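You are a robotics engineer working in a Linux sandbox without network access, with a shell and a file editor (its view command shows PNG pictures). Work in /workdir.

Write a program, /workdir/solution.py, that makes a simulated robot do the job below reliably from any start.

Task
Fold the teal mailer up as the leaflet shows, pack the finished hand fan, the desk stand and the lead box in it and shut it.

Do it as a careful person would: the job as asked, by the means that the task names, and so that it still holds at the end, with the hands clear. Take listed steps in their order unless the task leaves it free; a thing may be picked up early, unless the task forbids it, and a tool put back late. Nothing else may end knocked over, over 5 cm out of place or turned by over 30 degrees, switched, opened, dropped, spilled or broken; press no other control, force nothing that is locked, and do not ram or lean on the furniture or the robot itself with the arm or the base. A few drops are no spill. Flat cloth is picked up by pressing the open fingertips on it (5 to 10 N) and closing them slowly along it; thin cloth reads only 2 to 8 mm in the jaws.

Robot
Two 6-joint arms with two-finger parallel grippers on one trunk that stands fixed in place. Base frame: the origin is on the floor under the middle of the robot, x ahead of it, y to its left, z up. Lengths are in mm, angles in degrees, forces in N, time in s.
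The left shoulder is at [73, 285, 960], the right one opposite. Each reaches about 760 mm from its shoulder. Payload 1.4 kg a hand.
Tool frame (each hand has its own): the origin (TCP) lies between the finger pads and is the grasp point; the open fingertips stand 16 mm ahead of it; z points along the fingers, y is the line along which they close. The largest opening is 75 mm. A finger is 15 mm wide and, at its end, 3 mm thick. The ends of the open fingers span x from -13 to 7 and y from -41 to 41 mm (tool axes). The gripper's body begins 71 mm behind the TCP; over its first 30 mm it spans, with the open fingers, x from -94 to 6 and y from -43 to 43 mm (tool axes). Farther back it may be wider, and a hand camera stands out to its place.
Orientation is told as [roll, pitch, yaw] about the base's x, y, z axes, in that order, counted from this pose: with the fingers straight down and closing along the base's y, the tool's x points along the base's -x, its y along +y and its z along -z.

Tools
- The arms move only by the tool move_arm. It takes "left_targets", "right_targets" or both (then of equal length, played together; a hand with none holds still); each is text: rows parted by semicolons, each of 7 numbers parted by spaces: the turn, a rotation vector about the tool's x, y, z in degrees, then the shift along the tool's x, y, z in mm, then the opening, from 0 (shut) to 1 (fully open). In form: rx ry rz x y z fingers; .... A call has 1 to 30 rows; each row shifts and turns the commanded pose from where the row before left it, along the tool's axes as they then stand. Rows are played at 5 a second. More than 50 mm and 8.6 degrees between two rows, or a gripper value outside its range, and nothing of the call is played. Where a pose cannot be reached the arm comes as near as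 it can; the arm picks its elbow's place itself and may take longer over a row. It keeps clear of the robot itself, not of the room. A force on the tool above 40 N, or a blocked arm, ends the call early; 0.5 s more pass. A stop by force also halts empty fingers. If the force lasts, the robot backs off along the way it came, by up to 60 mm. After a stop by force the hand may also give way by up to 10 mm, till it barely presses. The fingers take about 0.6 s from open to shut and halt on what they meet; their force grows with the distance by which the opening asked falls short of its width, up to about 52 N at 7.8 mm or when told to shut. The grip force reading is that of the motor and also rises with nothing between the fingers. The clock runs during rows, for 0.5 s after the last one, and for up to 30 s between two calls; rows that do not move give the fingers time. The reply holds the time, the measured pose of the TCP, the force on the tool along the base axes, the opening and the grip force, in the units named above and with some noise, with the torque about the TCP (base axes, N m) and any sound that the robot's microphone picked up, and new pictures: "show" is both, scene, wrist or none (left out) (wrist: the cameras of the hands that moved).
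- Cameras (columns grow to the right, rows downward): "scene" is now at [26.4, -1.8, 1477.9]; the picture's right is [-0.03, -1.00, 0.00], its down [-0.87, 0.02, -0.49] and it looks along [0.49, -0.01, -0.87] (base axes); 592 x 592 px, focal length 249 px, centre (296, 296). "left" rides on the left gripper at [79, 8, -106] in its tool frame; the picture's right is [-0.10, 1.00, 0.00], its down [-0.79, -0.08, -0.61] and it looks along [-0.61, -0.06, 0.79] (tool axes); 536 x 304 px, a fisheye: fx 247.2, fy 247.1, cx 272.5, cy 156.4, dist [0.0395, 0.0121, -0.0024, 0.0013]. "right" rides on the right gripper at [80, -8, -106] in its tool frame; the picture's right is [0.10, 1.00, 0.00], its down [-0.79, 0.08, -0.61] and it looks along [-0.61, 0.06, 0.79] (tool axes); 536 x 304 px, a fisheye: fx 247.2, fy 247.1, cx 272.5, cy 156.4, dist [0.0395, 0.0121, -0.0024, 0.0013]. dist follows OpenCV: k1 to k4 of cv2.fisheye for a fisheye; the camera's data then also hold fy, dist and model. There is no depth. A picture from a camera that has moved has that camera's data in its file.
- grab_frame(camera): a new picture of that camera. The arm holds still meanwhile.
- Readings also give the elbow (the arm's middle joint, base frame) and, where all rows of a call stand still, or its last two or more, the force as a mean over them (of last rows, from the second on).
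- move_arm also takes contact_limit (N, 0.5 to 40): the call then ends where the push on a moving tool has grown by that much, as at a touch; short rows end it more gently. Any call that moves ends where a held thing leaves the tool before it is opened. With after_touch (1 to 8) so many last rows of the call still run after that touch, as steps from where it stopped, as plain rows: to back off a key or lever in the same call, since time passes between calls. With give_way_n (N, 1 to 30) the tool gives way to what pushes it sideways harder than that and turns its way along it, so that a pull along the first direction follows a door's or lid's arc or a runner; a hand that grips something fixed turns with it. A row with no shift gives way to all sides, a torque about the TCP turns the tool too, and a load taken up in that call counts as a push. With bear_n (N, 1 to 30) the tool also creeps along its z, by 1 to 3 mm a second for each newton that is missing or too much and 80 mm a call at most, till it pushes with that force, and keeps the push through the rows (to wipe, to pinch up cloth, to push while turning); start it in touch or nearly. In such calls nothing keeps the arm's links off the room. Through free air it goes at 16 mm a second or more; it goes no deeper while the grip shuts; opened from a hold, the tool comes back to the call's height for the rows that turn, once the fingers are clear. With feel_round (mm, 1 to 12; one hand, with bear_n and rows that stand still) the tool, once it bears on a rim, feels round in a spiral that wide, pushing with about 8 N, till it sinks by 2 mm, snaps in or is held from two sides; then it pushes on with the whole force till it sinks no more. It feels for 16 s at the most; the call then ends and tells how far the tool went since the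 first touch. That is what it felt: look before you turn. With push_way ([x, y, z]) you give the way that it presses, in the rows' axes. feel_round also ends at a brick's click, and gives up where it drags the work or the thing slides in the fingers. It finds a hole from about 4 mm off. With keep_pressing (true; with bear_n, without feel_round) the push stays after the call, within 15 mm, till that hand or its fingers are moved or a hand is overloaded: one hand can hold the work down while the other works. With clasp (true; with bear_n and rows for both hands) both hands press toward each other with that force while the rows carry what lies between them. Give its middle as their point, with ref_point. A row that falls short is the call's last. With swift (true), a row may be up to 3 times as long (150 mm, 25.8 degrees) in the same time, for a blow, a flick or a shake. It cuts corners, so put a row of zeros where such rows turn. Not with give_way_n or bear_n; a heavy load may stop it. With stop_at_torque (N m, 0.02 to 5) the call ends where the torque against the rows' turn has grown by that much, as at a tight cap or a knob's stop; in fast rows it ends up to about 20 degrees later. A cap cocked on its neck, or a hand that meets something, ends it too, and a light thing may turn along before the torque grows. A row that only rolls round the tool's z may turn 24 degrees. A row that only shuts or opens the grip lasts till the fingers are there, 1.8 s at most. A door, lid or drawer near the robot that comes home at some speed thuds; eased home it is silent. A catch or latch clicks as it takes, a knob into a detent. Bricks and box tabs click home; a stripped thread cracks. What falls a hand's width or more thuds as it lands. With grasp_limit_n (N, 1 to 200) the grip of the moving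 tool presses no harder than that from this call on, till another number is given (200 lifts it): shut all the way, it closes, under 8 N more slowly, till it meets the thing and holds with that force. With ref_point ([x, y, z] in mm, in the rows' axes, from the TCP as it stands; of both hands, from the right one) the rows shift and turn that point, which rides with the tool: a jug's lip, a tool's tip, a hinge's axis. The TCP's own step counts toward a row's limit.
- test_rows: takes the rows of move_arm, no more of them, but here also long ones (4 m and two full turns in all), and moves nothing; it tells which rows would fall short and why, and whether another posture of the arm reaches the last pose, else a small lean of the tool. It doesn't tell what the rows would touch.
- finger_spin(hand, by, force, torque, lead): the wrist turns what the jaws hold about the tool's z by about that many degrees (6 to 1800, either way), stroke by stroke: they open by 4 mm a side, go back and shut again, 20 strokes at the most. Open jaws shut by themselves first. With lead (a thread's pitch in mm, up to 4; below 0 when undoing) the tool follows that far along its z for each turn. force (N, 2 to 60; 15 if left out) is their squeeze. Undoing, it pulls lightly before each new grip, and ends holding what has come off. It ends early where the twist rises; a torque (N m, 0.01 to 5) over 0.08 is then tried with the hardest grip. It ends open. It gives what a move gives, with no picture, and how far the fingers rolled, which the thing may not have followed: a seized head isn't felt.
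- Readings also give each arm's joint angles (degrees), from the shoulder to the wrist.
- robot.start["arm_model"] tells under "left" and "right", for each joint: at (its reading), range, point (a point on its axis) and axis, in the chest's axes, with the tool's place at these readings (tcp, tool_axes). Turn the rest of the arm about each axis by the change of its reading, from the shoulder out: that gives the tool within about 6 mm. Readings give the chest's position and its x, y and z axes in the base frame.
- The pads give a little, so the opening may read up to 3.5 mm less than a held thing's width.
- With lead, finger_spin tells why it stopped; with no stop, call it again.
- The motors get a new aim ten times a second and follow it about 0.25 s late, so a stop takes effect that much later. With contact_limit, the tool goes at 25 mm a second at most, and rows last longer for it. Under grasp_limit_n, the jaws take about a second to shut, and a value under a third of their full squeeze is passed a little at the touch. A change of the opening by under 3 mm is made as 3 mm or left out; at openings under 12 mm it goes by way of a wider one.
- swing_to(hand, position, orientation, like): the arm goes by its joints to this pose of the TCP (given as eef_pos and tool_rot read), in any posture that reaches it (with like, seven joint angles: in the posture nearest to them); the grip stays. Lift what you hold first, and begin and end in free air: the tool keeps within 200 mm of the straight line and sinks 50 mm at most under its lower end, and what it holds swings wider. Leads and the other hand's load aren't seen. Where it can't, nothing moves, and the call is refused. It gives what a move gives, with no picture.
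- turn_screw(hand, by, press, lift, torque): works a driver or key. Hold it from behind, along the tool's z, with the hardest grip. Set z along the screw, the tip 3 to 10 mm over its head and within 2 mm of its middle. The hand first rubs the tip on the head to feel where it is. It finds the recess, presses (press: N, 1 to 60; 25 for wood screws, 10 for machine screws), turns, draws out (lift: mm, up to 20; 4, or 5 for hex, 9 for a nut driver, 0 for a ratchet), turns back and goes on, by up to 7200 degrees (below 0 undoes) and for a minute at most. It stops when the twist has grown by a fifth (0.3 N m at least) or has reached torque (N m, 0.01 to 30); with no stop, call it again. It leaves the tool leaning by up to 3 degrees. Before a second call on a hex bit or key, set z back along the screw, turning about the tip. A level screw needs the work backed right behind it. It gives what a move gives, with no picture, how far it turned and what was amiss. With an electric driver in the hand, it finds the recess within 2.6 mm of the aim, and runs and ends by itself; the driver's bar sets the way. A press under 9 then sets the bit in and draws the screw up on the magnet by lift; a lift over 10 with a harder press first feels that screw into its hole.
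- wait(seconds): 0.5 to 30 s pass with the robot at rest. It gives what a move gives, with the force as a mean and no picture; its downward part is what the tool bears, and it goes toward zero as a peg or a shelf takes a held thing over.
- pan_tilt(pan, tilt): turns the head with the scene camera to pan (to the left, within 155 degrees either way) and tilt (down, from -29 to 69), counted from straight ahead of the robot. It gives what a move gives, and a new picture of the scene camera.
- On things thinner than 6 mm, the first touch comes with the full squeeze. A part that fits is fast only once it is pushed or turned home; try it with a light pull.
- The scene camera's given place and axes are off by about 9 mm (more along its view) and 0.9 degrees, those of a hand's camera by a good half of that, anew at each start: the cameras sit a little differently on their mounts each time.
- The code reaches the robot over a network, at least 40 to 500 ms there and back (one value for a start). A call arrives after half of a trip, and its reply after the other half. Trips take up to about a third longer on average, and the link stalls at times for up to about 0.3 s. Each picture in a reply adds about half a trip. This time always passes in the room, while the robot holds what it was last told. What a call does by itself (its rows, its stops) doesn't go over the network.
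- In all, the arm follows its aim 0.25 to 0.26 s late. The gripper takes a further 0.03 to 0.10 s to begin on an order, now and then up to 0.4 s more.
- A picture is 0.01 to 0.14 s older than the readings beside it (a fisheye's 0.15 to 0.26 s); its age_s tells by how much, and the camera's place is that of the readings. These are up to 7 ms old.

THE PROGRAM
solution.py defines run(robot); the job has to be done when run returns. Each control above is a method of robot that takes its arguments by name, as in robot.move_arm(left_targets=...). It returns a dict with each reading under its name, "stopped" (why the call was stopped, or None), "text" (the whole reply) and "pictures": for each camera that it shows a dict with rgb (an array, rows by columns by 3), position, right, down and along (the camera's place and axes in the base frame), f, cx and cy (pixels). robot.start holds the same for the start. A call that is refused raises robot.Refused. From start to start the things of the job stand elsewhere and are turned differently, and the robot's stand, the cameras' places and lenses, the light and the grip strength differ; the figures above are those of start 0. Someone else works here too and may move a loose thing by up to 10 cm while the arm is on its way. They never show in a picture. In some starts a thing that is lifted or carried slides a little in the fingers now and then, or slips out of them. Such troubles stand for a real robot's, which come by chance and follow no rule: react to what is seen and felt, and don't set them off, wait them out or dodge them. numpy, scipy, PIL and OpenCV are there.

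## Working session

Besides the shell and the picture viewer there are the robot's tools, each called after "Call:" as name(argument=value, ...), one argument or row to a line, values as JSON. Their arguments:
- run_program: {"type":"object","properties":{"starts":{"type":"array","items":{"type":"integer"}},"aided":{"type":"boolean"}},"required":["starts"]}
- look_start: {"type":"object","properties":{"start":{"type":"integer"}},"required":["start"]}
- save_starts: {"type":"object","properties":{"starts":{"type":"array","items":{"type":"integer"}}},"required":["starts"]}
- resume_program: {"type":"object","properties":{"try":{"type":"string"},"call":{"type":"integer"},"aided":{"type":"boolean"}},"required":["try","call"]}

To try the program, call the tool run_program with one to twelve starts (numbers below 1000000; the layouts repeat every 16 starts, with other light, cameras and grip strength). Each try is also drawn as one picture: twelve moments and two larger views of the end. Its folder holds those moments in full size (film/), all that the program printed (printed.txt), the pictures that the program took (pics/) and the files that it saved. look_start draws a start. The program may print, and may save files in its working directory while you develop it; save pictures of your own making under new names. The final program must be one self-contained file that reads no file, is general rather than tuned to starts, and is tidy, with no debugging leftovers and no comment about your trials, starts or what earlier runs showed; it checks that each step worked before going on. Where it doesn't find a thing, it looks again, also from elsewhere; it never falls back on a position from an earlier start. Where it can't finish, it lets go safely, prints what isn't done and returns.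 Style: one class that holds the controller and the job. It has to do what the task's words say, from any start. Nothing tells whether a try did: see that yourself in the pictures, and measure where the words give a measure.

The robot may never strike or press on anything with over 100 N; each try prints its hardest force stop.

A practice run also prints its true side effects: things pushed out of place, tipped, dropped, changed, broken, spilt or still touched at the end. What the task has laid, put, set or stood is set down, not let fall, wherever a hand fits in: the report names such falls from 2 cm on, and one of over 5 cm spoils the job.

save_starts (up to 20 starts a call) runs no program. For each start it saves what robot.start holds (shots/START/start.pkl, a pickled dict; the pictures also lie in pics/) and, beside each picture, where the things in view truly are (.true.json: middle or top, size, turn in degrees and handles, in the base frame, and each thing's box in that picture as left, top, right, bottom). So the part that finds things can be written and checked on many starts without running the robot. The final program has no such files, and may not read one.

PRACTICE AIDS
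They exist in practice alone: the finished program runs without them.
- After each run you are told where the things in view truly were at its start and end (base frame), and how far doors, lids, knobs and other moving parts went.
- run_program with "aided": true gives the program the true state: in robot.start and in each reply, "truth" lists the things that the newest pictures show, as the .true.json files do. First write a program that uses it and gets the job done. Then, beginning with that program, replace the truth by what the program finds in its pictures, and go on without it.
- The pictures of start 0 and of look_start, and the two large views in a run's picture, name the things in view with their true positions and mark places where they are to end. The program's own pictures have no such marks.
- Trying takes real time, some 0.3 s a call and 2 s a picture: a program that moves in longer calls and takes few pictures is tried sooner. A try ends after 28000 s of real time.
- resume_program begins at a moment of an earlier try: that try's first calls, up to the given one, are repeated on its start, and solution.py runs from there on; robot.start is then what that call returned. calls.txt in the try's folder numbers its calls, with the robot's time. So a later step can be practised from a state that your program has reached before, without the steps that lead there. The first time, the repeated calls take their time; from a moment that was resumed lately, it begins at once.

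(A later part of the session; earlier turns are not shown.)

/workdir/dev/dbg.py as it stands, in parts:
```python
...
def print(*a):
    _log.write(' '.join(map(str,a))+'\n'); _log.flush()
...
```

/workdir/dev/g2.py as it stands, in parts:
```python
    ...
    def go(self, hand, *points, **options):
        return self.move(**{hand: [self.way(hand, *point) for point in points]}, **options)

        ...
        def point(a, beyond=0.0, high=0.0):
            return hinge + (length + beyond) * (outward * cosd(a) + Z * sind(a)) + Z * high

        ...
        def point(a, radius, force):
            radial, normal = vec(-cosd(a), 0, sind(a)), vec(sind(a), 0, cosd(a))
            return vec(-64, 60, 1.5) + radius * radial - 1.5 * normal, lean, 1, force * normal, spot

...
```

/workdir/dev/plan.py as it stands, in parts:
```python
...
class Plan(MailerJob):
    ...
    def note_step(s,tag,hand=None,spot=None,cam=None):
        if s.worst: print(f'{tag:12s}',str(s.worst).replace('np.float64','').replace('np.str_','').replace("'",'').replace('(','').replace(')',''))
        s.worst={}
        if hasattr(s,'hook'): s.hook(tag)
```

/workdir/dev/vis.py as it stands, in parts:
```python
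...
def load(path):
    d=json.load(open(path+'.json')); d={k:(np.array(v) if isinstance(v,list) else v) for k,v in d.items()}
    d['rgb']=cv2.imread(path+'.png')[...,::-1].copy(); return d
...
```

```bash
cd /workdir && cat dev/g0.py dev/g1.py
```

```text
"""Fold the teal mailer, pack the fan, the desk stand and the lead box in it, and shut it.

Lengths are in mm and angles in degrees.  The box frame has its origin on the table under the
middle of the mailer's floor, x toward the lid, y to the left and z up.
"""
import math

import cv2
import numpy as np
from scipy.ndimage import map_coordinates
from scipy.spatial.transform import Rotation

HANDS = ('left', 'right')
SIDE = {'left': 1, 'right': -1}
OTHER = {'left': 'right', 'right': 'left'}
X, Y, Z = np.eye(3)
TIP, OUTER_TIP = (0, 0, 16), (0, 37.5, 16)                   # spots of the left tool
DOWN = np.diag([-1.0, 1.0, -1.0])
TABLE = 740.0
CARD = 3.0

JOINT_RANGE = np.array([[-148, 173], [-88, 118], [2, 175], [-88, 88], [2, 178], [-118, 118]], float)
STIFFNESS = np.radians([75, 75, 75, 14, 12, 10])            # N m per degree
FRICTION = np.array([0.25, 1.05, 0.8, 1.3, 0.6, 0.55])      # degrees that a moving joint trails

# One half of the flat blank's outline, from the thumb notch round to the middle of the tuck flap.
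OUTLINE = [(-128.3, 10), (-128.3, 109.8), (-125.8, 109.8), (-125.8, 144), (-112, 170), (-70, 170),
           (-65.5, 170), (-65.5, 179.5), (-61.5, 179.5), (-59, 249), (59, 249), (61.5, 179.5),
           (65.5, 179.5), (65.5, 170), (70, 170), (112, 170), (125.8, 144), (125.8, 109.8),
           (129, 109.8), (129, 101.7), (133, 101.7), (137.5, 116), (147, 131), (165, 147.5),
           (185, 158), (228, 158), (249, 101.7), (253.7, 101.7), (253.7, 98), (297, 98), (308, 93),
           (312, 83), (312, 0)]
BLANK = np.array(OUTLINE + [(x, -y) for x, y in OUTLINE[-2::-1]], float)


def vec(*values):
    return np.array(values, float)


def unit(v):
    return np.asarray(v, float) / np.linalg.norm(v)


def turn(axis, degrees):
    return Rotation.from_rotvec(unit(axis) * math.radians(degrees)).as_matrix()


def from_rotvec(degrees):
    return Rotation.from_rotvec(np.radians(degrees)).as_matrix()


def to_rotvec(matrix):
    return np.degrees(Rotation.from_matrix(matrix).as_rotvec())


def sind(degrees):
    return math.sin(math.radians(degrees))


def cosd(degrees):
    return math.cos(math.radians(degrees))


def slant(tilt, toward=0.0):
    """The lean of a hand that is tilted outward and then swung round toward the robot."""
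    return tilt * cosd(toward), tilt * sind(toward), -toward


def leaning(out, near=0.0, yaw=0.0):
    """The left tool's axes when it leans outward and toward the robot, with its camera turned outward."""
    return from_rotvec(vec(-out, -near, 0)) @ turn(Z, -yaw) @ DOWN


def forward(hand, q):
    """The TCP's place and axes at these six joint angles, and the Jacobian there (m, rad)."""
    s = SIDE[hand]
    points = np.array([[60, 0, 960], [80, 0, 960], [80, 0, 1224], [325, 0, 1284], [399, 0, 1284],
                       [399, 0, 1284]], float) + 300 * s * Y
    axes = np.array([-s * Z, Y, Y, Y, s * Z, -s * X])
    turns = from_rotvec(axes * (q - vec(0, 0, 90, 0, 90, 0))[:, None])
    R, p = np.eye(3), np.zeros(3)
    for i in range(6):
        shift = points[i] - turns[i] @ points[i]
        points[i], axes[i] = R @ points[i] + p, R @ axes[i]
        p, R = R @ shift + p, R @ turns[i]
    p = R @ vec(565.3, 300 * s, 1240) + p
    return p, R @ np.column_stack([-Z, Y, X]), np.vstack([np.cross(axes, p - points).T / 1000, axes.T])


def inverse(hand, p, R):
    """The six joint angles for a pose of the TCP, or None where it is out of reach."""
    s = SIDE[hand]
    wrist = p - 166.3 * R[:, 2] - 44 * R[:, 0] - vec(60, 300 * s, 960)
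    yaw = math.atan2(wrist[1], wrist[0])
    ahead, across = vec(math.cos(yaw), math.sin(yaw), 0), vec(-math.sin(yaw), math.cos(yaw), 0)
    pitch = math.atan2(-R[2, 2], R[:, 2] @ ahead)
    link = ahead * math.cos(pitch) - Z * math.sin(pitch)
    reach, height = (wrist - 74 * link) @ ahead - 20, (wrist - 74 * link)[2]
    upper, fore, span = 264.0, math.hypot(245, 60), math.hypot(reach, height)
    if not upper - fore < span < upper + fore:
        return None
    lift = math.atan2(height, reach) + math.acos((upper ** 2 + span ** 2 - fore ** 2) / (2 * upper * span))
    slope = math.atan2(height - upper * math.sin(lift), reach - upper * math.cos(lift)) - math.atan2(60, 245)
    level = np.cross(across, link)
    roll = math.atan2(R[:, 0] @ np.cross(R[:, 2], level), R[:, 0] @ level)
    swing = math.asin(np.clip(R[:, 2] @ across, -1, 1))
    bend = (pitch + slope + math.pi) % (2 * math.pi) - math.pi
    return np.degrees([-s * yaw, math.pi / 2 - lift, lift - slope, bend, math.pi / 2 + s * swing, -s * roll])


def slack(hand, p, R):
    """How many degrees the nearest joint is from the end of its range at a pose."""
    q = inverse(hand, p, R)
    if q is None:
        return -99.0
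    return float(min((q - JOINT_RANGE[:, 0]).min(), (JOINT_RANGE[:, 1] - q).min(), q[2] - 22))


def project(picture, place, axes, points):
    """Pixels of points for a camera at this place, with these axes (right, down, along)."""
    d = (points - place) @ axes
    if 'dist' not in picture:
        return d[..., :2] / np.maximum(d[..., 2:], 1.0) * picture['f'] + vec(picture['cx'], picture['cy'])
    r = np.hypot(d[..., 0], d[..., 1]) + 1e-9
    t = np.arctan2(r, d[..., 2])
    bent = t * np.polyval([*picture['dist'][::-1], 1], np.minimum(t, 1.5) ** 2)
    return d[..., :2] * (bent / r)[..., None] * vec(picture['f'], picture['fy']) + vec(picture['cx'], picture['cy'])


def sample(image, pixels):
    return map_coordinates(image, [pixels[..., 1] - 0.5, pixels[..., 0] - 0.5], order=1, cval=np.nan)


def colours(picture):
    """How teal, how bright and how blue each pixel is."""
    r, g, b = np.moveaxis(cv2.GaussianBlur(picture['rgb'].astype(np.float32), (0, 0), 0.7), -1, 0)
    return (g - r) / (g + r + 20), (r + g + b) / 3, (b - g) / (b + g + 20)


def camera_axes(picture):
    u, _, v = np.linalg.svd(np.column_stack([picture['right'], picture['down'], picture['along']]))
    return u @ v


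def along_polygon(corners, spacing):
    """Points along a polygon's longer sides, and the sides' directions there."""
    points, ways = [], []
    for a, b in zip(corners[:-1], corners[1:]):
        count = int(np.linalg.norm(b - a) / spacing - 0.4)
        points += [a + (b - a) * (i + 0.5) / count for i in range(count)]
        ways += [unit(b - a)] * max(count, 0)
    return np.array(points), np.array(ways)


class Failed(Exception):
    """A step of the job could not be done."""


class MailerJob:
    def __init__(self, robot):
        self.robot = robot
        self.reading = robot.start
        self.command = {hand: self.read_pose(hand) for hand in HANDS}
        self.goal = dict(self.command)
        self.opening = {hand: min(1.0, self.reading[hand + '_opening'] / 75) for hand in HANDS}
        self.heading = {hand: np.zeros(6) for hand in HANDS}
        self.push = {hand: np.zeros(3) for hand in HANDS}
        self.trim = {hand: np.zeros(6) for hand in HANDS}
        self.error = {hand: np.zeros(24) for hand in HANDS}
        self.origin, self.yaw = vec(350, 0, TABLE), 0.0
        self.head = None

    # ------------------------------------------------------------------ the arms

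    def call(self, control, **arguments):
        reply = getattr(self.robot, control)(**arguments)
        if 'left_eef_pos' in reply:
            self.reading = reply
        return reply

    def read_pose(self, hand):
        angles = Rotation.from_euler('xyz', self.reading[hand + '_tool_rot'], degrees=True)
        return vec(*self.reading[hand + '_eef_pos']), angles.as_matrix() @ DOWN

    def read_joints(self, hand):
        q = inverse(hand, *self.read_pose(hand))
        return np.delete(vec(*self.reading[hand + '_joint angles']), 2) if q is None else q

    @staticmethod
    def weight_torque(hand, q):
        """The torque that a kilogram at the hand's middle puts on each joint."""
        _, R, J = forward(hand, q)
        return -9.81 * (J[2] + np.cross(J[3:].T, R @ vec(-0.04, 0, -0.11))[:, 2])

    def misreading(self, hand, q):
        """By how much the joints truly stand off their readings: an offset and a sag."""
        return self.error[hand][:6] + self.error[hand][6:12] * self.weight_torque(hand, q)

    def pose(self, hand):
        """Where the TCP truly is."""
        q = self.read_joints(hand)
        return forward(hand, q + self.misreading(hand, q))[:2]

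    def joints_for(self, hand, p, R):
        """The readings at which the TCP truly has this pose."""
        q = inverse(hand, p, R)
        if q is None:
            raise Failed(f'the {hand} hand cannot reach {np.round(p)}')
        return q - self.misreading(hand, q - self.misreading(hand, q))

    def swing(self, hand, p, R):
        """Go to a pose through free air, which also makes the commanded pose known."""
        q = self.joints_for(hand, p, R)
        self.heading[hand] = np.sign(q - self.read_joints(hand))
        self.command[hand] = forward(hand, q + FRICTION * self.heading[hand])[:2]
        angles = Rotation.from_matrix(self.command[hand][1] @ DOWN).as_euler('xyz', degrees=True)
        self.call('swing_to', hand=hand, position=self.command[hand][0].tolist(), orientation=angles.tolist(),
                  like=np.insert(q, 2, 0).tolist())
        self.goal[hand], self.push[hand], self.trim[hand] = (p, R), np.zeros(3), np.zeros(6)

    def move(self, left=None, right=None, step=25.0, show=None, **options):
        """Take one hand or both through waypoints (place, axes, opening, force on the work).

        What a waypoint leaves out stays as it is.  Each joint is led by what friction and the
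        force will hold it back.
        """
        ways = {}
        for hand, way in (('left', left), ('right', right)):
            if way is not None:
                ways[hand] = [(*self.goal[hand], self.opening[hand], self.push[hand])]
                for point in way:
                    point = (*point, None, None, None, None)[:4]
                    ways[hand].append(tuple(old if new is None else new for old, new in zip(ways[hand][-1], point)))
        rows = {hand: [] for hand in ways}
        for i in range(1, max(map(len, ways.values()))):
            legs = {hand: (way[min(i, len(way)) - 1], way[min(i, len(way) - 1)]) for hand, way in ways.items()}
            count = max(max(np.linalg.norm(b[0] - a[0] + 2 * (b[3] - a[3])) / step,
                            np.linalg.norm(to_rotvec(a[1].T @ b[1])) / 6.5, 1) for a, b in legs.values())
            for hand, (a, b) in legs.items():
                spin = to_rotvec(a[1].T @ b[1])
                rows[hand] += [(a[0] + t * (b[0] - a[0]), a[1] @ from_rotvec(t * spin), b[2], a[3] + t * (b[3] - a[3]))
                               for t in np.linspace(0, 1, math.ceil(count - 1e-6) + 1)[1:]]
        total = len(next(iter(rows.values())))
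        for first in range(0, total, 24):
            aims = {hand: [self.aim(hand, *row) for row in rows[hand][first:first + 24]] for hand in ways}
            last = first + 24 >= total
            reply = self.play(aims, **options, **({'show': show} if show and last else {}))
            if reply['stopped']:
                break
        return reply

    def aim(self, hand, p, R, opening, push):
        """The pose to command so that the hand comes to (p, R) and pushes with this force."""
        q = self.joints_for(hand, p, R)
        change = q - self.joints_for(hand, *self.goal[hand])
        self.heading[hand] = np.clip(self.heading[hand] + change / 0.15, -1, 1)
        self.goal[hand], self.opening[hand], self.push[hand] = (p, R), opening, push
        _, _, J = forward(hand, q)
        torque = J.T @ np.r_[push, np.cross(R[:, 2] * 0.016, push)]
        q = q + FRICTION * self.heading[hand] + torque / STIFFNESS + self.trim[hand]
        return (*forward(hand, np.clip(q, JOINT_RANGE[:, 0] + 1, JOINT_RANGE[:, 1] - 1))[:2], opening)

    def play(self, aims, **options):
        """Send commanded poses as rows, halving those that are too long for one row."""
        texts = {hand: [] for hand in aims}
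        for i in range(len(next(iter(aims.values())))):
            parts = max(max(np.linalg.norm(aims[hand][i][0] - self.command[hand][0]) / 48,
                            np.linalg.norm(to_rotvec(self.command[hand][1].T @ aims[hand][i][1])) / 8.4, 1)
                        for hand in aims)
            parts = math.ceil(parts)
            for hand in aims:
                (p0, R0), (p1, R1, opening) = self.command[hand], aims[hand][i]
                spin = to_rotvec(R0.T @ R1) / parts
                for k in range(parts):
                    shift = (R0 @ from_rotvec(spin * k)).T @ (p1 - p0) / parts
                    texts[hand].append(' '.join(f'{v:.3f}' for v in (*spin, *shift, opening)))
                self.command[hand] = (p1, R1)
        for first in range(0, len(texts[hand]), 30):
            reply = self.call('move_arm', **{h + '_targets': '; '.join(texts[h][first:first + 30]) for h in aims},
                              **options)
            if reply['stopped'] or 'short' in reply['text']:
                for h in aims:
                    self.command[h], self.goal[h] = self.read_pose(h), self.pose(h)
                    self.push[h], self.trim[h], self.heading[h] = np.zeros(3), np.zeros(6), np.zeros(6)
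                return dict(reply, stopped=reply['stopped'] or 'fell short')
        return reply

    def settle(self, *hands, within=1.5, tries=3):
        """Take out what is left of the joints' lag while the hands are in free air."""
        for _ in range(tries):
            late = [h for h in hands if np.linalg.norm(self.pose(h)[0] - self.goal[h][0]) > within]
            if not late:
                return
            for hand in late:
                lag = self.joints_for(hand, *self.goal[hand]) - self.read_joints(hand)
                far = np.abs(lag) > vec(0.08, 0.08, 0.1, 0.2, 0.2, 0.4)
                onward = far & (lag * self.heading[hand] > 0.9 * np.abs(lag))
                self.trim[hand] = np.clip(self.trim[hand] + np.where(onward, lag, 0), -2, 2)
                self.heading[hand] = np.where(far, np.sign(lag), self.heading[hand])
            self.move(**{hand: [()] for hand in late})

    # ------------------------------------------------------------------ frames

    def axes(self):
        return turn(Z, self.yaw)

    def to_base(self, point):
        return self.origin + np.asarray(point, float) @ self.axes().T

    def to_box(self, point):
        return (point - self.origin) @ self.axes()

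    def at(self, point, R, opening=None, push=(0, 0, 0), spot=(0, 0, 16)):
        """The waypoint that puts a spot of the tool at a point of the box frame."""
        R = self.axes() @ R
        return self.to_base(point) - R @ vec(*spot), R, opening, self.axes() @ vec(*push)

    def where(self, hand, spot=(0, 0, 16)):
        p, R = self.pose(hand)
        return self.to_box(p + R @ vec(*spot))

    # ------------------------------------------------------------------ the cameras

    def shot(self, camera, reply=None):
        """A picture, with the camera's calibrated place and axes added to it."""
        reply = reply or self.call('grab_frame', camera=camera)
        picture = dict(reply['pictures'][camera], name=camera)
        picture['teal'], picture['bright'], picture['blue'] = colours(picture)
        place, axes = vec(*picture['position']), camera_axes(picture)
        if camera == 'scene':
            picture['view'] = self.head or (place, axes)
        else:
            p, R = self.read_pose(camera)
            picture['joints'], picture['mount'] = self.read_joints(camera), (R.T @ (place - p), R.T @ axes)
            picture['view'] = self.hand_view(picture, self.error[camera])
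        return picture

    def hand_view(self, picture, error):
        hand, q = picture['name'], picture['joints']
        p, R, _ = forward(hand, q + error[:6] + error[6:12] * self.weight_torque(hand, q))
        return p + R @ (picture['mount'][0] + error[12:15]), R @ from_rotvec(error[15:18]) @ picture['mount'][1]

    def find_blank(self, picture):
        """Place the flat blank by laying its shape over the teal on the table."""
        cell = 4.0
        xs, ys = np.arange(-60, 980, cell), np.arange(-640, 640, cell)
        ground = np.stack(np.broadcast_arrays(xs[:, None], ys[None], TABLE), -1)
        teal = ((picture['teal'] > 0.12) & (picture['blue'] < 0.09)).astype(np.float32)
        teal = np.nan_to_num(sample(teal, project(picture, *picture['view'], ground)))
        best = (0.0,)
        for yaw in range(-70, 71, 2):
            shape = np.zeros((190, 190), np.float32)
            corners = (BLANK @ turn(Z, yaw)[:2, :2].T / cell + 95)[:, ::-1]
            cv2.fillPoly(shape, [np.round(corners * 16).astype(np.int32)], 1, shift=4)
            shape = (2 * shape - cv2.dilate(shape, np.ones((9, 9)))) / shape.sum()
            score = cv2.filter2D(teal, -1, shape, borderType=cv2.BORDER_CONSTANT)
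            i, j = np.unravel_index(score.argmax(), score.shape)
            best = max(best, (score[i, j], xs[i], ys[j], yaw))
        if best[0] < 0.7:
            return False
        self.origin, self.yaw = vec(best[1], best[2], TABLE), float(best[3])
        return True

    def fit_blank(self, picture):
        """The camera's place and axes in the box frame, from the flat blank's outline.

        Also gives the weight matrix of that estimate; None where too little of the outline shows.
        """
        points, ways = along_polygon(np.c_[BLANK, np.full(len(BLANK), CARD)], 6)
        outward = np.cross(Z, ways)
        place, axes = self.to_box(picture['view'][0]), self.axes().T @ picture['view'][1]
        spread = vec(20, 20, 20, 5, 5, 5) if picture['name'] != 'scene' else vec(15, 15, 15, 2, 2, 2)

        def pixels(x, p):
            return project(picture, place + x[:3], from_rotvec(x[3:]) @ axes, p)

        x = np.zeros(6)
        for reach in (30, 25, 20, 12, 8, 5, 4, 3) if picture['name'] != 'scene' else (8, 5, 3, 3):
            uv = pixels(x, points)
            normal = (pixels(x, points + ways) - uv)[:, ::-1] * vec(1, -1)
            normal /= np.linalg.norm(normal, axis=1)[:, None]
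            normal *= np.sign(np.sum(normal * (pixels(x, points + outward) - uv), 1))[:, None]
            s = np.arange(-reach - 3, reach + 3.1, 0.5)
            line = uv[:, None] + s[None, :, None] * normal[:, None]
            teal, bright = sample(picture['teal'], line), sample(picture['bright'], line)
            border = (teal[:, :-12] > 0.13) & (teal[:, 12:] < 0.04) & (bright[:, 12:] > 0.9 * bright[:, :-12])
            drop = np.nan_to_num(np.where(border, teal[:, 4:-8] - teal[:, 8:-4], 0))
            drop *= np.exp(-0.5 * (s[6:-6] / reach) ** 2)
            good = drop.max(1) > 0.03
            if good.sum() < 40:
                return None
            first = drop.argmax(1)[good]
            across = np.take_along_axis(teal[good], first[:, None] + np.arange(13), 1)
            share = np.clip((across - across[:, -1:]) / (across[:, :1] - across[:, -1:]), 0, 1).sum(1)
            found = uv[good] + (s[first] + 0.5 * share - 0.25)[:, None] * normal[good]
            prior = (reach / 3 / spread) ** 2
            for _ in range(4):
                miss = np.array([np.sum((pixels(x + 0.01 * d, points[good]) - found) * normal[good], 1)
                                 for d in np.vstack([np.zeros(6), np.eye(6)])])
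                slope, weight = (miss[1:] - miss[0]) / 0.01, 1 / (1 + (4 * miss[0] / reach) ** 2)
                information = (slope * weight) @ slope.T + np.diag(prior)
                x = x - np.linalg.solve(information, slope @ (weight * miss[0]) + prior * x)
        if np.median(np.abs(miss[0])) > 0.8:
            return None
        return place + x[:3], from_rotvec(x[3:]) @ axes, information

    @staticmethod
    def find_fingertips(pictures):
        """The pixels of the two open fingertips: the ends of what is dark in all of the pictures."""
        green = np.percentile([p['rgb'][..., 1] for p in pictures], 70, axis=0).astype(np.float32)
        green = cv2.resize(cv2.GaussianBlur(green, (0, 0), 0.6), None, fx=4, fy=4, interpolation=cv2.INTER_CUBIC)
        tips = []
        for sign in (-1, 1):
            u, v = np.round(4 * project(pictures[0], *pictures[0]['mount'], vec(7, 39 * sign, 16))).astype(int)
            window = green[v - 100:v + 200, u - 130:u + 130]
            dark = window < (np.percentile(window, 3) + np.percentile(window, 65)) / 2
            _, labels = cv2.connectedComponents(dark.astype(np.uint8))
            finger = np.bincount(labels[-1][labels[-1] > 0], minlength=1).argmax()
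            rows, columns = np.nonzero((labels == finger) & dark)
            if not len(rows) or rows.min() == 0:
                return None
            tips.append(vec(columns[rows < rows.min() + 6].mean() + 0.5 + u - 130, rows.min() + v - 100) / 4)
        return np.array(tips)

    def solve_calibration(self, sights, tips):
        """Fit both arms' misreadings, their cameras' mounts and the blank's place to the sights."""
        spread = np.r_[1, 2.5, 2.5, 3, 1.5, 2, 0.01, 0.6, 0.5, 0.6, 0.6, 0.1, 4, 4, 5, 0.4, 0.4, 0.4]
        usual = np.r_[np.zeros(6), 0, 0.3, 0, 0.9, 0.6, 0, np.zeros(6)]
        loose = np.diag(vec(1.0, 1.0, 1.0, 0.2, 0.2, 0.2) ** 2)
        weights = [np.linalg.cholesky(np.linalg.inv(np.linalg.inv(fit[2]) + loose)).T for _, fit in sights]

        def misses(x):
            errors = {'left': x[:18], 'right': x[18:36]}
            origin, axes = vec(x[36], x[37], TABLE), turn(Z, x[38])
            out = [(errors[hand] - usual) / spread for hand in HANDS]
            for (picture, fit), weight in zip(sights, weights):
                hand = picture['name']
                place, view = picture['view'] if hand == 'scene' else self.hand_view(picture, errors[hand])
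                miss = np.r_[(place - origin) @ axes - fit[0], to_rotvec(axes.T @ view @ fit[1].T)]
                out.append(miss / vec(7, 7, 8, 0.7, 0.7, 0.7) if hand == 'scene' else weight @ miss)
            for hand in HANDS:
                picture = next(p for p, _ in sights if p['name'] == hand)
                place, view = picture['mount'][0] + errors[hand][12:15], from_rotvec(errors[hand][15:18])
                seen = project(picture, place, view @ picture['mount'][1], np.array([[7, -39, 16], [7, 39, 16]]))
                out.append((seen - tips[hand]).ravel() / 0.5)
            return np.concatenate(out)

        x = np.r_[self.error['left'][:18], self.error['right'][:18], self.origin[:2], self.yaw]
        for _ in range(3):
            miss = misses(x)
            slope = np.array([misses(x + 0.01 * d) - miss for d in np.eye(len(x))]) / 0.01
            x = x - np.linalg.solve(slope @ slope.T, slope @ miss)
        self.error = {'left': x[:18], 'right': x[18:36]}
        self.origin, self.yaw = vec(x[36], x[37], TABLE), x[38]
        return misses(x)[36:]

    def park(self, *hands):
        self.move(**{hand: [(vec(240, 430 * SIDE[hand], 960), DOWN, 1.0, np.zeros(3))] for hand in hands}, step=45)

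    def calibrate(self):
        """Find the blank and use it as the target that calibrates the arms and all three cameras."""
        for hand in HANDS:
            self.swing(hand, vec(240, 430 * SIDE[hand], 960), DOWN)
        scene = self.shot('scene', self.call('pan_tilt', pan=0, tilt=58))
        if not self.find_blank(scene):
            raise Failed('the mailer was not found')
        sights, tips = [(scene, self.fit_blank(scene))], {}
        views = [((-10, 150, 90), 10, 0, 0), ((20, 120, 60), 45, 30, 0), ((60, 130, 90), 85, 0, 25),
                 ((150, 60, 70), 30, 0, -25), ((40, 10, 100), 50, -20, 10), ((0, 190, 50), 0, 35, -10)]
        for hand in HANDS:
            s, pictures = SIDE[hand], []
            for (x, y, z), yaw, inward, ahead in views:
                R = turn(X, -s * inward) @ turn(Y, -ahead) @ turn(Z, -s * yaw) @ DOWN
                point = self.to_base((x, s * y, z)) - 16 * R[:, 2]
                if slack(hand, point, R) > 8:
                    self.move(**{hand: [(point, R, 1.0), ()]}, step=45)
                    pictures.append(self.shot(hand))
            self.park(hand)
            tips[hand] = self.find_fingertips(pictures)
            sights += [(p, fit) for p in pictures for fit in [self.fit_blank(p)] if fit]
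        miss = self.solve_calibration(sights, tips)
        self.head = self.to_base(sights[0][1][0]), self.axes() @ sights[0][1][1]
        self.goal = {hand: self.pose(hand) for hand in HANDS}
        self.debug('calibrated', len(sights), np.round(np.std(miss), 2), np.round(np.abs(miss).max(), 2), self.origin, self.yaw)
```

```bash
cd /workdir && cat dev/g2.py dev/dbg.py dev/e12.py dev/mk.py
```

```text
    # ------------------------------------------------------------------ hand poses in the box frame

    def way(self, hand, point, lean, opening=None, push=(0, 0, 0), spot=TIP):
        """A waypoint that is told as for the left hand, and mirrored for the right one.

        The lean is (outward, toward the robot, camera turned outward); the spot of the tool
        comes to the point.
        """
        mirror = vec(1, SIDE[hand], 1)
        R = lean if np.ndim(lean) == 2 else leaning(*lean)
        return self.at(mirror * point, R * mirror * mirror[:, None], opening, mirror * push, mirror * spot)

    def go(self, hand, *points, **options):
        return self.move(**{hand: [self.way(hand, *point) for point in points]}, **options)

    def hold(self, hand, point, lean, force=11):
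        """Press the box's floor down with the shut fingertips."""
        x, y = point
        self.go(hand, ((x, y + 40, 100), lean, 0), ((x, y, 18), lean), step=40)
        self.go(hand, ((x, y, 3), lean, 0, (0, 0, -4)), ((x, y, 3), lean, 0, (0, 0, -force)), step=6)
        self.held = hand, (x, y), lean

    def let_go(self):
        hand, (x, y), lean = self.held
        self.go(hand, ((x, y, 3), lean), ((x, y + 40, 100), lean), step=35)
        self.held = None

    def raise_edge(self, hand, hinge, outward, length, lean, force, angle, spot):
        """Lift a flat panel by friction: the pad of an open finger presses on its cut edge."""
        hinge, outward = vec(*hinge), vec(*outward)

        def point(a, beyond=0.0, high=0.0):
            return hinge + (length + beyond) * (outward * cosd(a) + Z * sind(a)) + Z * high

        self.go(hand, (point(0, 12, 90), lean, 1, (0, 0, 0), spot), (point(0, 9, 12), lean, 1, (0, 0, 0), spot), step=40)
        self.go(hand, (point(0, 7), lean, 1, (0, 0, -4), spot), (point(0), lean, 1, -force * outward - 3 * Z, spot), step=3.5)
        self.note_step('edge', hand, spot)
        for part in np.array_split(np.arange(5, angle + 1, 5), 2):
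            self.go(hand, *[(point(a), lean, 1, -force * (outward * cosd(a) + Z * sind(a)) + (1 + a / 50) * (Z * cosd(a) - outward * sind(a)), spot)
                        for a in part], step=4)
            self.note_step(f'raised {part[-1]}', hand, spot)
        return point

    def slide_box(self, x, y, yaw=0.0, half=150):
        """Slide the mailer over the table under the shut fingertips of both hands."""
        def both(*points, **options):
            self.move(**{hand: [self.way(hand, *point) for point in points] for hand in HANDS}, **options)

        lean = (15, 3, 80)
        both(((0, half + 30, 110), lean, 0), ((0, half, 18), lean), step=40)
        self.settle(*HANDS)
        both(((0, half, 3), lean, 0, (0, 0, -6)), step=5)
        self.note_step('slide down', 'left')
        start = np.r_[self.origin[:2], self.yaw]
        lags = {hand: self.where(hand) - (0, SIDE[hand] * half, 3) for hand in HANDS}
        ways = {hand: [] for hand in HANDS}
        for t in np.linspace(0, 1, 7)[1:]:
            before = {hand: self.way(hand, (0, half, 3), lean)[0] for hand in HANDS}
            *place, self.yaw = start + t * (vec(x, y, yaw) - start)
            self.origin = vec(*place, TABLE)
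            for hand in HANDS:
                p, R, _, _ = self.way(hand, (0, half, 3), lean)
                ways[hand].append((p, R, 0, 2 * unit(p - before[hand] + 1e-6) - 6 * Z))
        self.move(**ways, step=10)
        self.note_step('slid', 'left')
        self.note_step('slid', 'right')
        both(((0, half, 3), lean), ((0, half + 30, 110), lean), step=25)

    def back_wall_way(self, a, force):
        """The waypoint at which the side of the shut fingertips holds the back wall at an angle."""
        radial, normal = vec(cosd(a), 0, sind(a)), vec(-sind(a), 0, cosd(a))
        point = vec(64, 88, 1.5) + np.interp(a, (90, 140), (74, 66)) * radial - 1.5 * normal
        lean = slant(np.interp(a, (60, 90), (56, 52)), np.interp(a, (30, 70, 100), (8, -2, -3)))
        return point, lean, 0, force * (normal - 0.3 * radial), (7, -3, 16)

    def raise_back_wall(self, hand):
        self.hold(OTHER[hand], (5, 46), (19, 25, 87))

        def lean(out, near):
            return turn(X, -out) @ turn(Y, -near) @ DOWN

        near = next(n for n in range(0, 46, 3) if slack(hand, *self.way(hand, (198, 128, 40), lean(17, n), 1, (0, 0, 0), OUTER_TIP)[:2]) > 8)
        self.debug('near', near)
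        point = self.raise_edge(hand, (198, 101.7, 0), Y, 56.3, lean(17, near), 5.5, 55, OUTER_TIP)
        self.call('wait', seconds=2)
        wing = 58
        R = lean(90 - wing, near)
        grip, pads = vec(200, 101.7 + 36 * cosd(wing), 1.5 + 36 * sind(wing)), (0, 0, 4)
        self.go(hand, (point(45) + 28 * Y, lean(17, near), 1, (0, 0, 0), OUTER_TIP), ((200, 172, 22), R, 1, (0, 0, 0), OUTER_TIP),
                ((200, 162, 8), R, 1, (0, 0, 0), OUTER_TIP), step=15)
        self.note_step('beside', hand, OUTER_TIP)
        self.go(hand, (grip + 12 * Y, R, 0.6, (0, 0, 0), pads), (grip, R, 0.3, (0, 0, 0), pads),
                (grip, R, 0, (0, 0, 0), pads), (grip, R, 0, (0, 0, 0), pads), step=6)
        self.note_step('pinch', hand)

        def way(a, opening, force, back=0):
            T = turn(Y, -a)
            return vec(64, 0, 1.5) + T @ (grip - back * R[:, 2] - vec(64, 0, 1.5)), T @ R, opening, force * T[:, 2], pads

        top = next(a for a in range(80, 30, -2) if slack(hand, *self.way(hand, *way(a, 0, 0))[:2]) > 5)
        for part in np.split(np.linspace(0, top, 10)[1:], 3):
            self.go(hand, *[way(a, 0, 0.5 + a / 35) for a in part], step=12)
            self.note_step(f'bw {part[-1]:.0f}', hand)
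        self.call('wait', seconds=4)
        self.go(hand, *[way(a, 0, 0) for a in np.linspace(top, 0.7 * top - 15, 4)], step=20)
        self.note_step('back', hand)
        self.go(hand, way(0.7 * top - 15, 0.5, 0), way(0.7 * top - 15, 0.5, 0), way(0.7 * top - 15, 0.5, 0, 60), ((60, 230, 130), (30, 0, 0)))
        self.let_go()
        self.note_step('let go', hand)

    def crease_back_wall(self, hand):
        spot = (7, -3, 16)
        self.hold(OTHER[hand], (-45, 70), (48, 22, 114))
        point, lean = self.back_wall_way(15, 0)[:2]
        self.go(hand, ((80, 230, 80), (30, 0, 0), 0), (point + (0, 100, 0), lean, 0, (0, 0, 0), spot), self.back_wall_way(15, 0))
        self.note_step('under', hand, spot)
        for part in ((30, 45), (60, 75), (90, 105), (120, 132), (143,)):
            self.go(hand, *[self.back_wall_way(a, np.interp(a, (30, 100, 143), (0, 4, 5))) for a in part], step=8)
            self.note_step(f'bw {part[-1]}', hand, spot)
        self.go(hand, self.back_wall_way(143, 10))
        self.call('wait', seconds=5)
        self.note_step('pressed', hand, spot)
        self.go(hand, *[self.back_wall_way(a, 0) for a in (143, 120, 95, 70)], ((90, 220, 70), slant(52), 0), ((60, 270, 100), (30, 0, 0)))
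        self.let_go()
        self.note_step('back wall', hand)

    def raise_front_wall(self, hand):
        self.go(hand, ((-130, 200, 130), (28, 0, 90), 1), step=40)
        self.hold(OTHER[hand], (28, 70), (24, 20, 90))
        lean, spot = (28, 3, 90), (7, 37.5, 16)
        self.raise_edge(hand, (-64, 60, 0), -X, 64.3, lean, 9, 60, spot)

        def point(a, radius, force):
            radial, normal = vec(-cosd(a), 0, sind(a)), vec(sind(a), 0, cosd(a))
            return vec(-64, 60, 1.5) + radius * radial - 1.5 * normal, lean, 1, force * normal, spot

        for part in (((70, 58), (80, 50), (90, 46)), ((110, 46), (130, 46), (143, 46))):
            self.go(hand, *[point(a, r, 2 + a / 30) for a, r in part], step=10)
            self.note_step(f'fw {part[-1]}', hand, spot)
        self.go(hand, (*point(143, 46, 0)[:3], (6, 0, -14), spot))
        self.call('wait', seconds=5)
        self.note_step('pressed', hand, spot)
        self.go(hand, *[point(a, 46, 0) for a in (143, 120, 95, 70)], ((-85, 70, 110), lean, 1, (0, 0, 0), spot),
                ((-90, 220, 130), lean))
        self.note_step('front wall', hand)
import pickle, time, base64
np.set_printoptions(precision=1, suppress=True, linewidth=200)
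_log=open('log.txt','w')
def print(*a):
    _log.write(' '.join(map(str,a))+'\n'); _log.flush()
KEEP=None
class Dev(MailerJob):
    ncall=0
    def __init__(s,robot,state=None):
        s.truth={}; s.rec=[]; s.snaps={}
        super().__init__(robot); s.note(robot.start)
        if state:
            s.__dict__.update(pickle.loads(base64.b64decode(state)))
    def note(s,r):
        for t in r.get('truth') or []: s.truth[t['name'].replace('teal mailer ','')]=dict(t,t=r.get('t'),n=s.ncall+1)
    def snap(s):
        s.snaps[s.ncall]=pickle.dumps({k:v for k,v in s.__dict__.items() if k not in('robot','reading','rec','snaps')})
    def call(s,control,**a):
        r=super().call(control,**a); s.note(r); s.ncall+=1
        extra=[l for l in r['text'].split('\n') if not l.startswith(('t:','left_','right_','chest','head','left joints','right joints','stops so far'))]
        if r.get('stopped') or (extra and control!='grab_frame'): print('  #',s.ncall,control,extra or r.get('stopped'))
        s.rec.append(dict(n=s.ncall,control=control,args=a,cmd=dict(s.command),goal=dict(s.goal),push=dict(s.push),heading=dict(s.heading),r={k:v for k,v in r.items() if k!='pictures'},pics={k:{a:b for a,b in v.items() if a!='rgb'} for k,v in r.get('pictures',{}).items()},box=(s.origin,s.yaw)))
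        if (r.get('stopped') and 'force' in r['stopped'] or 'out of reach' in r['text']) and not getattr(s,'tough',0): raise RuntimeError('stop')
        return r
    def mark(s,tag):
        s.snap(); print('== MARK',tag,'call',s.ncall,'t',s.reading['t'])
    def save(s):
        pickle.dump(dict(rec=s.rec,snaps=s.snaps),open('rec.pkl','wb'))
    def ang(s,tag=''):
        t=s.reading['t']; m=s.truth.get('teal mailer')
        if not m: return
        short=lambda n:''.join(w[0] for w in n.split())
        print(f'[{s.ncall}]',tag,'| box',*(int(v) for v in m['centre']),int(m['yaw']+90),m['tilt'],' '.join(f"{short(n)}={v['now']:.0f}" for n,v in sorted(s.truth.items()) if 'now' in v and v['t']==t and abs(v['now'])>=1))
    def rep(s,h,spot=(0,0,16)):
        p,R=s.pose(h); g,G=s.goal[h]
        return f"{h[0]} {s.where(h,spot)} e={s.axes().T@(p+R@vec(*spot)-g-G@vec(*spot))} r={np.linalg.norm(to_rotvec(R@G.T)):.1f} F={s.axes().T@vec(*s.reading[h+'_wrist_force'])} o={s.reading[h+'_opening']}"
    def note_step(s,tag,hand,spot=(0,0,16),cam=None):
        s.call('grab_frame',camera='scene'); n=s.ncall
        if cam or getattr(s,'wrist',0): s.call('grab_frame',camera=hand)
        m=s.truth['teal mailer']; short=lambda n:''.join(w[0] for w in n.split()).replace('llw','lwing').replace('rlw','rwing')
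        t=s.reading['t']
        print(f"[{n} {t:.0f}s] {tag}:",s.rep(hand,vec(*spot)*vec(1,SIDE[hand],1)),'| box',*(int(v) for v in m['centre']),int(m['yaw']+90),m['tilt'],' '.join(f"{short(k)}={v['now']:.0f}" for k,v in sorted(s.truth.items()) if 'now' in v and v.get('n',0)>=n and abs(v['now'])>=2))
    def debug(s,*a): print(*a)
    def truebox(s):
        m=s.truth['teal mailer']; s.origin=vec(*m['centre'][:2],TABLE)+getattr(s,'dO',0); s.yaw=m['yaw']+90+getattr(s,'dY',0)
    def tie(s):
        m=s.truth['teal mailer']; s.dO=s.origin-vec(*m['centre'][:2],TABLE); s.dY=s.yaw-m['yaw']-90; print('tie',s.dO,s.dY)
def run(robot):
    s=Dev(robot,globals().get('STATE'))
    try: exp(s)
    except Exception:
        import traceback,sys; e=sys.exc_info(); print('EXC',repr(e[1]),[f'{f.name}:{f.lineno}' for f in traceback.extract_tb(e[2])])
    s.mark('end'); s.save()
def exp(s):
    s.raise_back_wall('left'); s.truebox(); s.mark('bw1')
    s.crease_back_wall('left'); s.truebox(); s.mark('bw2')
#!/usr/bin/env python3
# mk.py exp.py [run_dir call]  -> builds a development solution.py
import sys,pickle,base64,glob
src=''.join(open(f).read() for f in sorted(glob.glob('/workdir/dev/g[0-8].py')))+open('/workdir/dev/dbg.py').read()+'\n'+open('/workdir/dev/'+sys.argv[1]).read()
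if len(sys.argv)>2:
    run=sorted(glob.glob(f'/workdir/runs/{sys.argv[2]}*'))[0]
    sn=pickle.load(open(run+'/rec.pkl','rb'))['snaps']; n=int(sys.argv[3]) if len(sys.argv)>3 else max(sn)
    src+='\nSTATE=%r\n'%base64.b64encode(sn[n]).decode(); print(run.split('/')[-1],'call',n)
open('/workdir/solution.py','w').write(src); compile(src,'s','exec')
```

```bash
cd /workdir && cat runs/023_start0/log.txt; ls runs/023_start0 runs/023_start0/pics | head -30; cat dev/plan.py dev/cl.py dev/sheet.py; python3 - <<'E'
import pickle
r=pickle.load(open('runs/023_start0/rec.pkl','rb'))['rec']
print(r[-1]['r']['text'])
print(r[-1]['args'])
E
```

```text
near 21
  # 37 move_arm ['stopped in row 15 (left hand): the force on the tool passed its limit at 40 N (the readings are from after the stop); the commanded pose is now the measured one']
EXC RuntimeError('stop') ['run:682', 'exp:688', 'raise_back_wall:571', 'raise_edge:522', 'go:501', 'move:247', 'play:279', 'call:655']
== MARK end call 37 t 61.5
runs/023_start0:
calls.txt
film
film.png
log.txt
pics
printed.txt
rec.pkl
solution.py

runs/023_start0/pics:
045_scene.json
045_scene.png
exec(open('/workdir/dev/cl.py').read())
class Plan(MailerJob):
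    "checks the waypoints of the stages offline"
    def __init__(s,box=(350,0,0)):
        s.origin,s.yaw,s.box=vec(box[0],box[1],TABLE),box[2],box
        s.goal={h:(vec(240,430*SIDE[h],960),DOWN) for h in HANDS}; s.opening={h:1 for h in HANDS}; s.a={}; s.skip=('base',); s.worst={}; s.verbose=0; s.poses=[]; s.held=None
        s.angle=s.a
    def call(s,*a,**k): return {'stopped':None}
    def settle(s,*a,**k): pass
    def mark(s,t): pass
    def debug(s,*a): print(*a)
    def pose(s,h): return s.goal[h]
    def move(s,left=None,right=None,**k):
        W={h:w for h,w in (('left',left),('right',right)) if w}
        for i in range(max(map(len,W.values()))):
            old=dict(s.goal)
            for h,w in W.items():
                p=(*w[min(i,len(w)-1)],None,None,None,None)[:4]
                s.goal[h]=tuple(o if n is None else n for o,n in zip(s.goal[h],p)); s.opening[h]=s.opening[h] if p[2] is None else p[2]
            n=int(max(np.linalg.norm(s.goal[h][0]-old[h][0]) for h in W)/40)+1
            for t in np.linspace(0,1,n+1)[1:]:
                P={h:(old[h][0]+t*(s.goal[h][0]-old[h][0]),old[h][1]@from_rotvec(t*to_rotvec(old[h][1].T@s.goal[h][1])),s.opening[h]) for h in HANDS}
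                s.check(P,W)
            s.poses.append((dict(s.a),P))
        return {'stopped':None}
    def check(s,P,W):
        def up(k,v):
            if k not in s.worst or v[0]<s.worst[k][0]: s.worst[k]=v
        up('arms',arms(P['left'],P['right']))
        for h in W:
            p,R,g=P[h]; w=p-166.3*R[:,2]-44*R[:,0]; at=tuple(int(v) for v in s.to_box(p+16*R[:,2]))
            up('slack',(round(slack(h,p,R)),h[0],at)); up('deck',(*deck(h,P[h]),h[0]))
            c=clear(h,P[h],s.a,s.skip,s.box); up('box',(*c[:3],h[0],at)); up('low',(c[3],h[0]))
    def note_step(s,tag,hand=None,spot=None,cam=None):
        if s.worst: print(f'{tag:12s}',str(s.worst).replace('np.float64','').replace('np.str_','').replace("'",'').replace('(','').replace(')',''))
        s.worst={}
        if hasattr(s,'hook'): s.hook(tag)
exec(open('/workdir/dev/sim.py').read())
import functools
M=np.diag([1.,-1,1])
def G(hand,out=0,near=0,yaw=0):
    R=from_rotvec(vec(-out,-near,0))@turn(Z,-yaw)@DOWN
    return R if hand=='left' else M@R@M
@functools.lru_cache(None)
def hsurf(hand,g):
    P={k:surface(v,4 if k[0]=='f' else 7) for k,v in handparts(hand,g).items()}
    return np.vstack(list(P.values())),np.concatenate([[k]*len(v) for k,v in P.items()])
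LK={'m5':(3,surface(cyl((399,0,1284+33),(399,0,1284+98),30),10)),'l4':(3,surface(np.vstack([cyl((325,-33,1284),(325,33,1284),32),boxv((360,375),(-25,25),(1284,1284+70))]),10)),
 'fore':(2,surface(np.vstack([boxv((130,),(-33,33),(1248,1320)),boxv((300,),(-27,27),(1258,1312))]),14))}
def cloud(hand,p,R,g):
    P,N=hsurf(hand,round(g,1)); P=[P@R.T+p]; N=[N]; q=inverse(hand,p,R)
    if q is not None:
        F=frames(hand,q)
        for k,(i,v) in LK.items(): P.append(v@F[i][1].T+F[i][0]); N.append([k]*len(v))
    return np.vstack(P),np.concatenate(N)
@functools.lru_cache(64)
def _ptree(items,skip):
    P={k:surface(v,4) for k,v in panels(dict(items)).items() if k not in skip}
    return cKDTree(np.vstack(list(P.values()))),np.concatenate([[k]*len(v) for k,v in P.items()])
def ptree(a,skip=()): return _ptree(tuple(sorted(a.items())),tuple(skip))
def HP(hand,pt,o,g=0,spot=(0,0,16),box=(350,0,0)):
    "pt and spot are given for the left hand and mirrored for the right"
    m=vec(1,SIDE[hand],1); A=turn(Z,box[2]); R=A@G(hand,*o)
    return vec(box[0],box[1],TABLE)+A@(vec(*pt)*m)-R@(vec(*spot)*m),R,g
def clear(hand,pose,a,skip=(),box=(350,0,0),tip=0):
    P,N=cloud(hand,*pose); P=(P-vec(box[0],box[1],TABLE))@turn(Z,box[2]); T,L=ptree(a,skip)
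    if tip:
        z=((P@turn(Z,box[2]).T+vec(box[0],box[1],TABLE))-pose[0])@pose[1][:,2]; k=(z<16-tip)|~np.char.startswith(N,'f'); k|=N=='fore'; P,N=P[k],N[k]
    d,i=T.query(P,distance_upper_bound=60); j=d.argmin(); body=~np.isin(N,('f+','f-'))
    return (round(min(d[j],60),1),N[j],L[i[j]] if d[j]<60 else '-',round(P[body,2].min()))
def arms(L,R):
    A,NA=cloud('left',*L); B,NB=cloud('right',*R); d,i=cKDTree(A).query(B,distance_upper_bound=120); j=d.argmin()
    return (round(min(d[j],120)),NA[i[j]] if d[j]<120 else '-',NB[j])
BOXES=[(x,y,w) for x in (310,400) for y in (-40,50) for w in (-8,8)]
def sl(hand,pt,o,g=0,spot=(0,0,16),boxes=BOXES):
    out=[]
    for b in boxes:
        p,R,_=HP(hand,pt,o,g,spot,b); w=p-166.3*R[:,2]-44*R[:,0]
        out.append(slack(hand,p,R))
    return round(min(out))
def deck(hand,pose):
    P,N=cloud(hand,*pose); d=np.hypot(np.maximum(P[:,0]-175,0),np.maximum(np.abs(P[:,2]-838)-32,0)); j=d.argmin(); return round(d[j]),N[j]
import cv2,numpy as np,glob,sys,os
# sheet.py run cam first last [x0 y0 x1 y1 scale] 
run=sorted(glob.glob(f'/workdir/runs/{int(sys.argv[1]):03d}_*'))[0]; cam=sys.argv[2]
sel=sys.argv[3]
fs=sorted(glob.glob(f'{run}/pics/*_{cam}.png'),key=lambda f:int(os.path.basename(f).split('_')[0]))
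num=lambda f:int(os.path.basename(f).split('_')[0])
if ':' in sel:
    a,b,*st=map(int,sel.split(':')); fs=[f for f in fs if a<=num(f)<=b][::st[0] if st else 1]
else:
    fs=[f for f in fs if num(f) in map(int,sel.split(','))]
crop=list(map(float,sys.argv[4:9])) if len(sys.argv)>4 else None
ims=[]
for f in fs:
    im=cv2.imread(f)
    if 'scene' not in f: im=cv2.rotate(im,cv2.ROTATE_180)
    if crop:
        x0,y0,x1,y1=map(int,crop[:4]); im=cv2.resize(im[y0:y1,x0:x1],None,fx=crop[4],fy=crop[4],interpolation=cv2.INTER_CUBIC)
    im=(255*(im/255.)**0.8).astype(np.uint8)
    cv2.putText(im,os.path.basename(f)[:-4],(3,14),0,0.5,(0,255,255),1); ims.append(im)
n=max(1,min(len(ims),1400//ims[0].shape[1]))
while len(ims)%n: ims.append(ims[0]*0)
out=np.vstack([np.hstack(ims[i:i+n]) for i in range(0,len(ims),n)])
cv2.imwrite('/workdir/view/'+os.environ.get('O','a')+'.png',out); print(len(fs),out.shape)
t: 61.5
left_eef_pos: [569.1, 86.2, 762.9]
left_tool_rot: [-15.8, -12.8, 7.3]
left_wrist_force: [1.3, -0.5, 3.7]
left_moment: [0.18, -0.06, 0.07]
left_opening: 74.6
left_grasp_force: 0.1
left_joint angles: [18.2, 69.7, 0.0, 46.1, 45.9, 81.2, 25.2]
left_elbow: [314.0, 216.0, 1052.0]
right_eef_pos: [390.8, -104.2, 756.6]
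right_tool_rot: [-25.2, -19.5, 93.7]
right_wrist_force: [-2.8, -1.8, 5.4]
right_moment: [-0.01, 0.04, 0.01]
right_opening: 0.0
right_grasp_force: 33.7
right_joint angles: [35.0, 28.9, 0.0, 133.3, -13.6, 87.9, -53.7]
right_elbow: [181.0, -214.9, 1191.1]
left joints allow a turn about the tool's z of: [140.0, -90.0]
chest position: [-0.2, 0.1, 960.1]
chest axes: [[1.0, 0.0, 0.0003], [0.0, 1.0, 0.0], [-0.0003, 0.0, 1.0]]
head pan, tilt: [0.0, 57.9]
stops so far: 1, the hardest at 40 N
stopped in row 15 (left hand): the force on the tool passed its limit at 40 N (the readings are from after the stop); the commanded pose is now the measured one
{'left_targets': '-1.025 -1.559 -7.127 -8.978 20.180 15.099 1.000; -0.894 -1.478 -6.058 -10.005 14.033 3.024 1.000; -0.775 -1.343 -6.101 -10.756 12.348 3.384 1.000; -0.774 -1.337 -6.101 -11.897 11.092 3.799 1.000; -0.773 -1.330 -6.100 -12.885 9.717 4.220 1.000; -1.106 -0.703 -6.232 -11.277 8.760 4.210 1.000; -1.001 0.491 -6.550 -6.996 5.971 3.701 1.000; -0.709 -0.965 -6.221 -13.590 4.462 4.943 1.000; -0.763 -1.312 -6.137 -15.346 3.124 5.512 1.000; -0.768 -1.308 -6.136 -15.383 1.430 5.881 1.000; -0.774 -1.305 -6.136 -15.199 -0.253 6.216 1.000; -0.779 -1.303 -6.135 -14.772 -1.888 6.507 1.000; -0.784 -1.303 -6.134 -14.022 -3.407 6.735 1.000; 0.481 -0.828 0.385 9.529 7.543 43.978 1.000; 0.058 0.062 0.235 12.623 7.777 36.434 1.000'}
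```

View /workdir/start0/pics/000_scene.png

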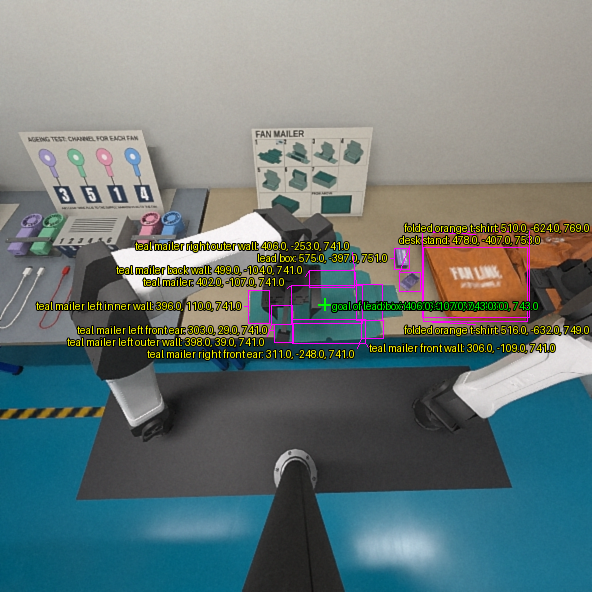

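```bash
cd /workdir && python3 - <<'E'
import re
s=open('dev/g2.py').read()
s=s.replace("""        self.go(hand, (point(0, 12, 90), lean, 1, (0, 0, 0), spot), (point(0, 9, 12), lean, 1, (0, 0, 0), spot), step=40)
        self.go(hand, (point(0, 7), lean, 1, (0, 0, -4), spot), (point(0), lean, 1, -force * outward - 3 * Z, spot), step=3.5)
""","""        self.go(hand, (point(0, 12, 90), lean, 1, (0, 0, 0), spot), step=40)
        self.go(hand, (point(0, 9, 30), lean, 1, (0, 0, 0), spot), step=22)
        self.go(hand, (point(0, 9, 12), lean, 1, (0, 0, 0), spot), step=9)
        self.note_step('over', hand, spot)
        self.go(hand, (point(0, 7), lean, 1, (0, 0, -4), spot), (point(0), lean, 1, -force * outward - 3 * Z, spot), step=3.5)
""")
open('dev/g2.py','w').write(s)
E
python3 dev/mk.py e12.py 017 34
```

```text
017_start0 call 34
```

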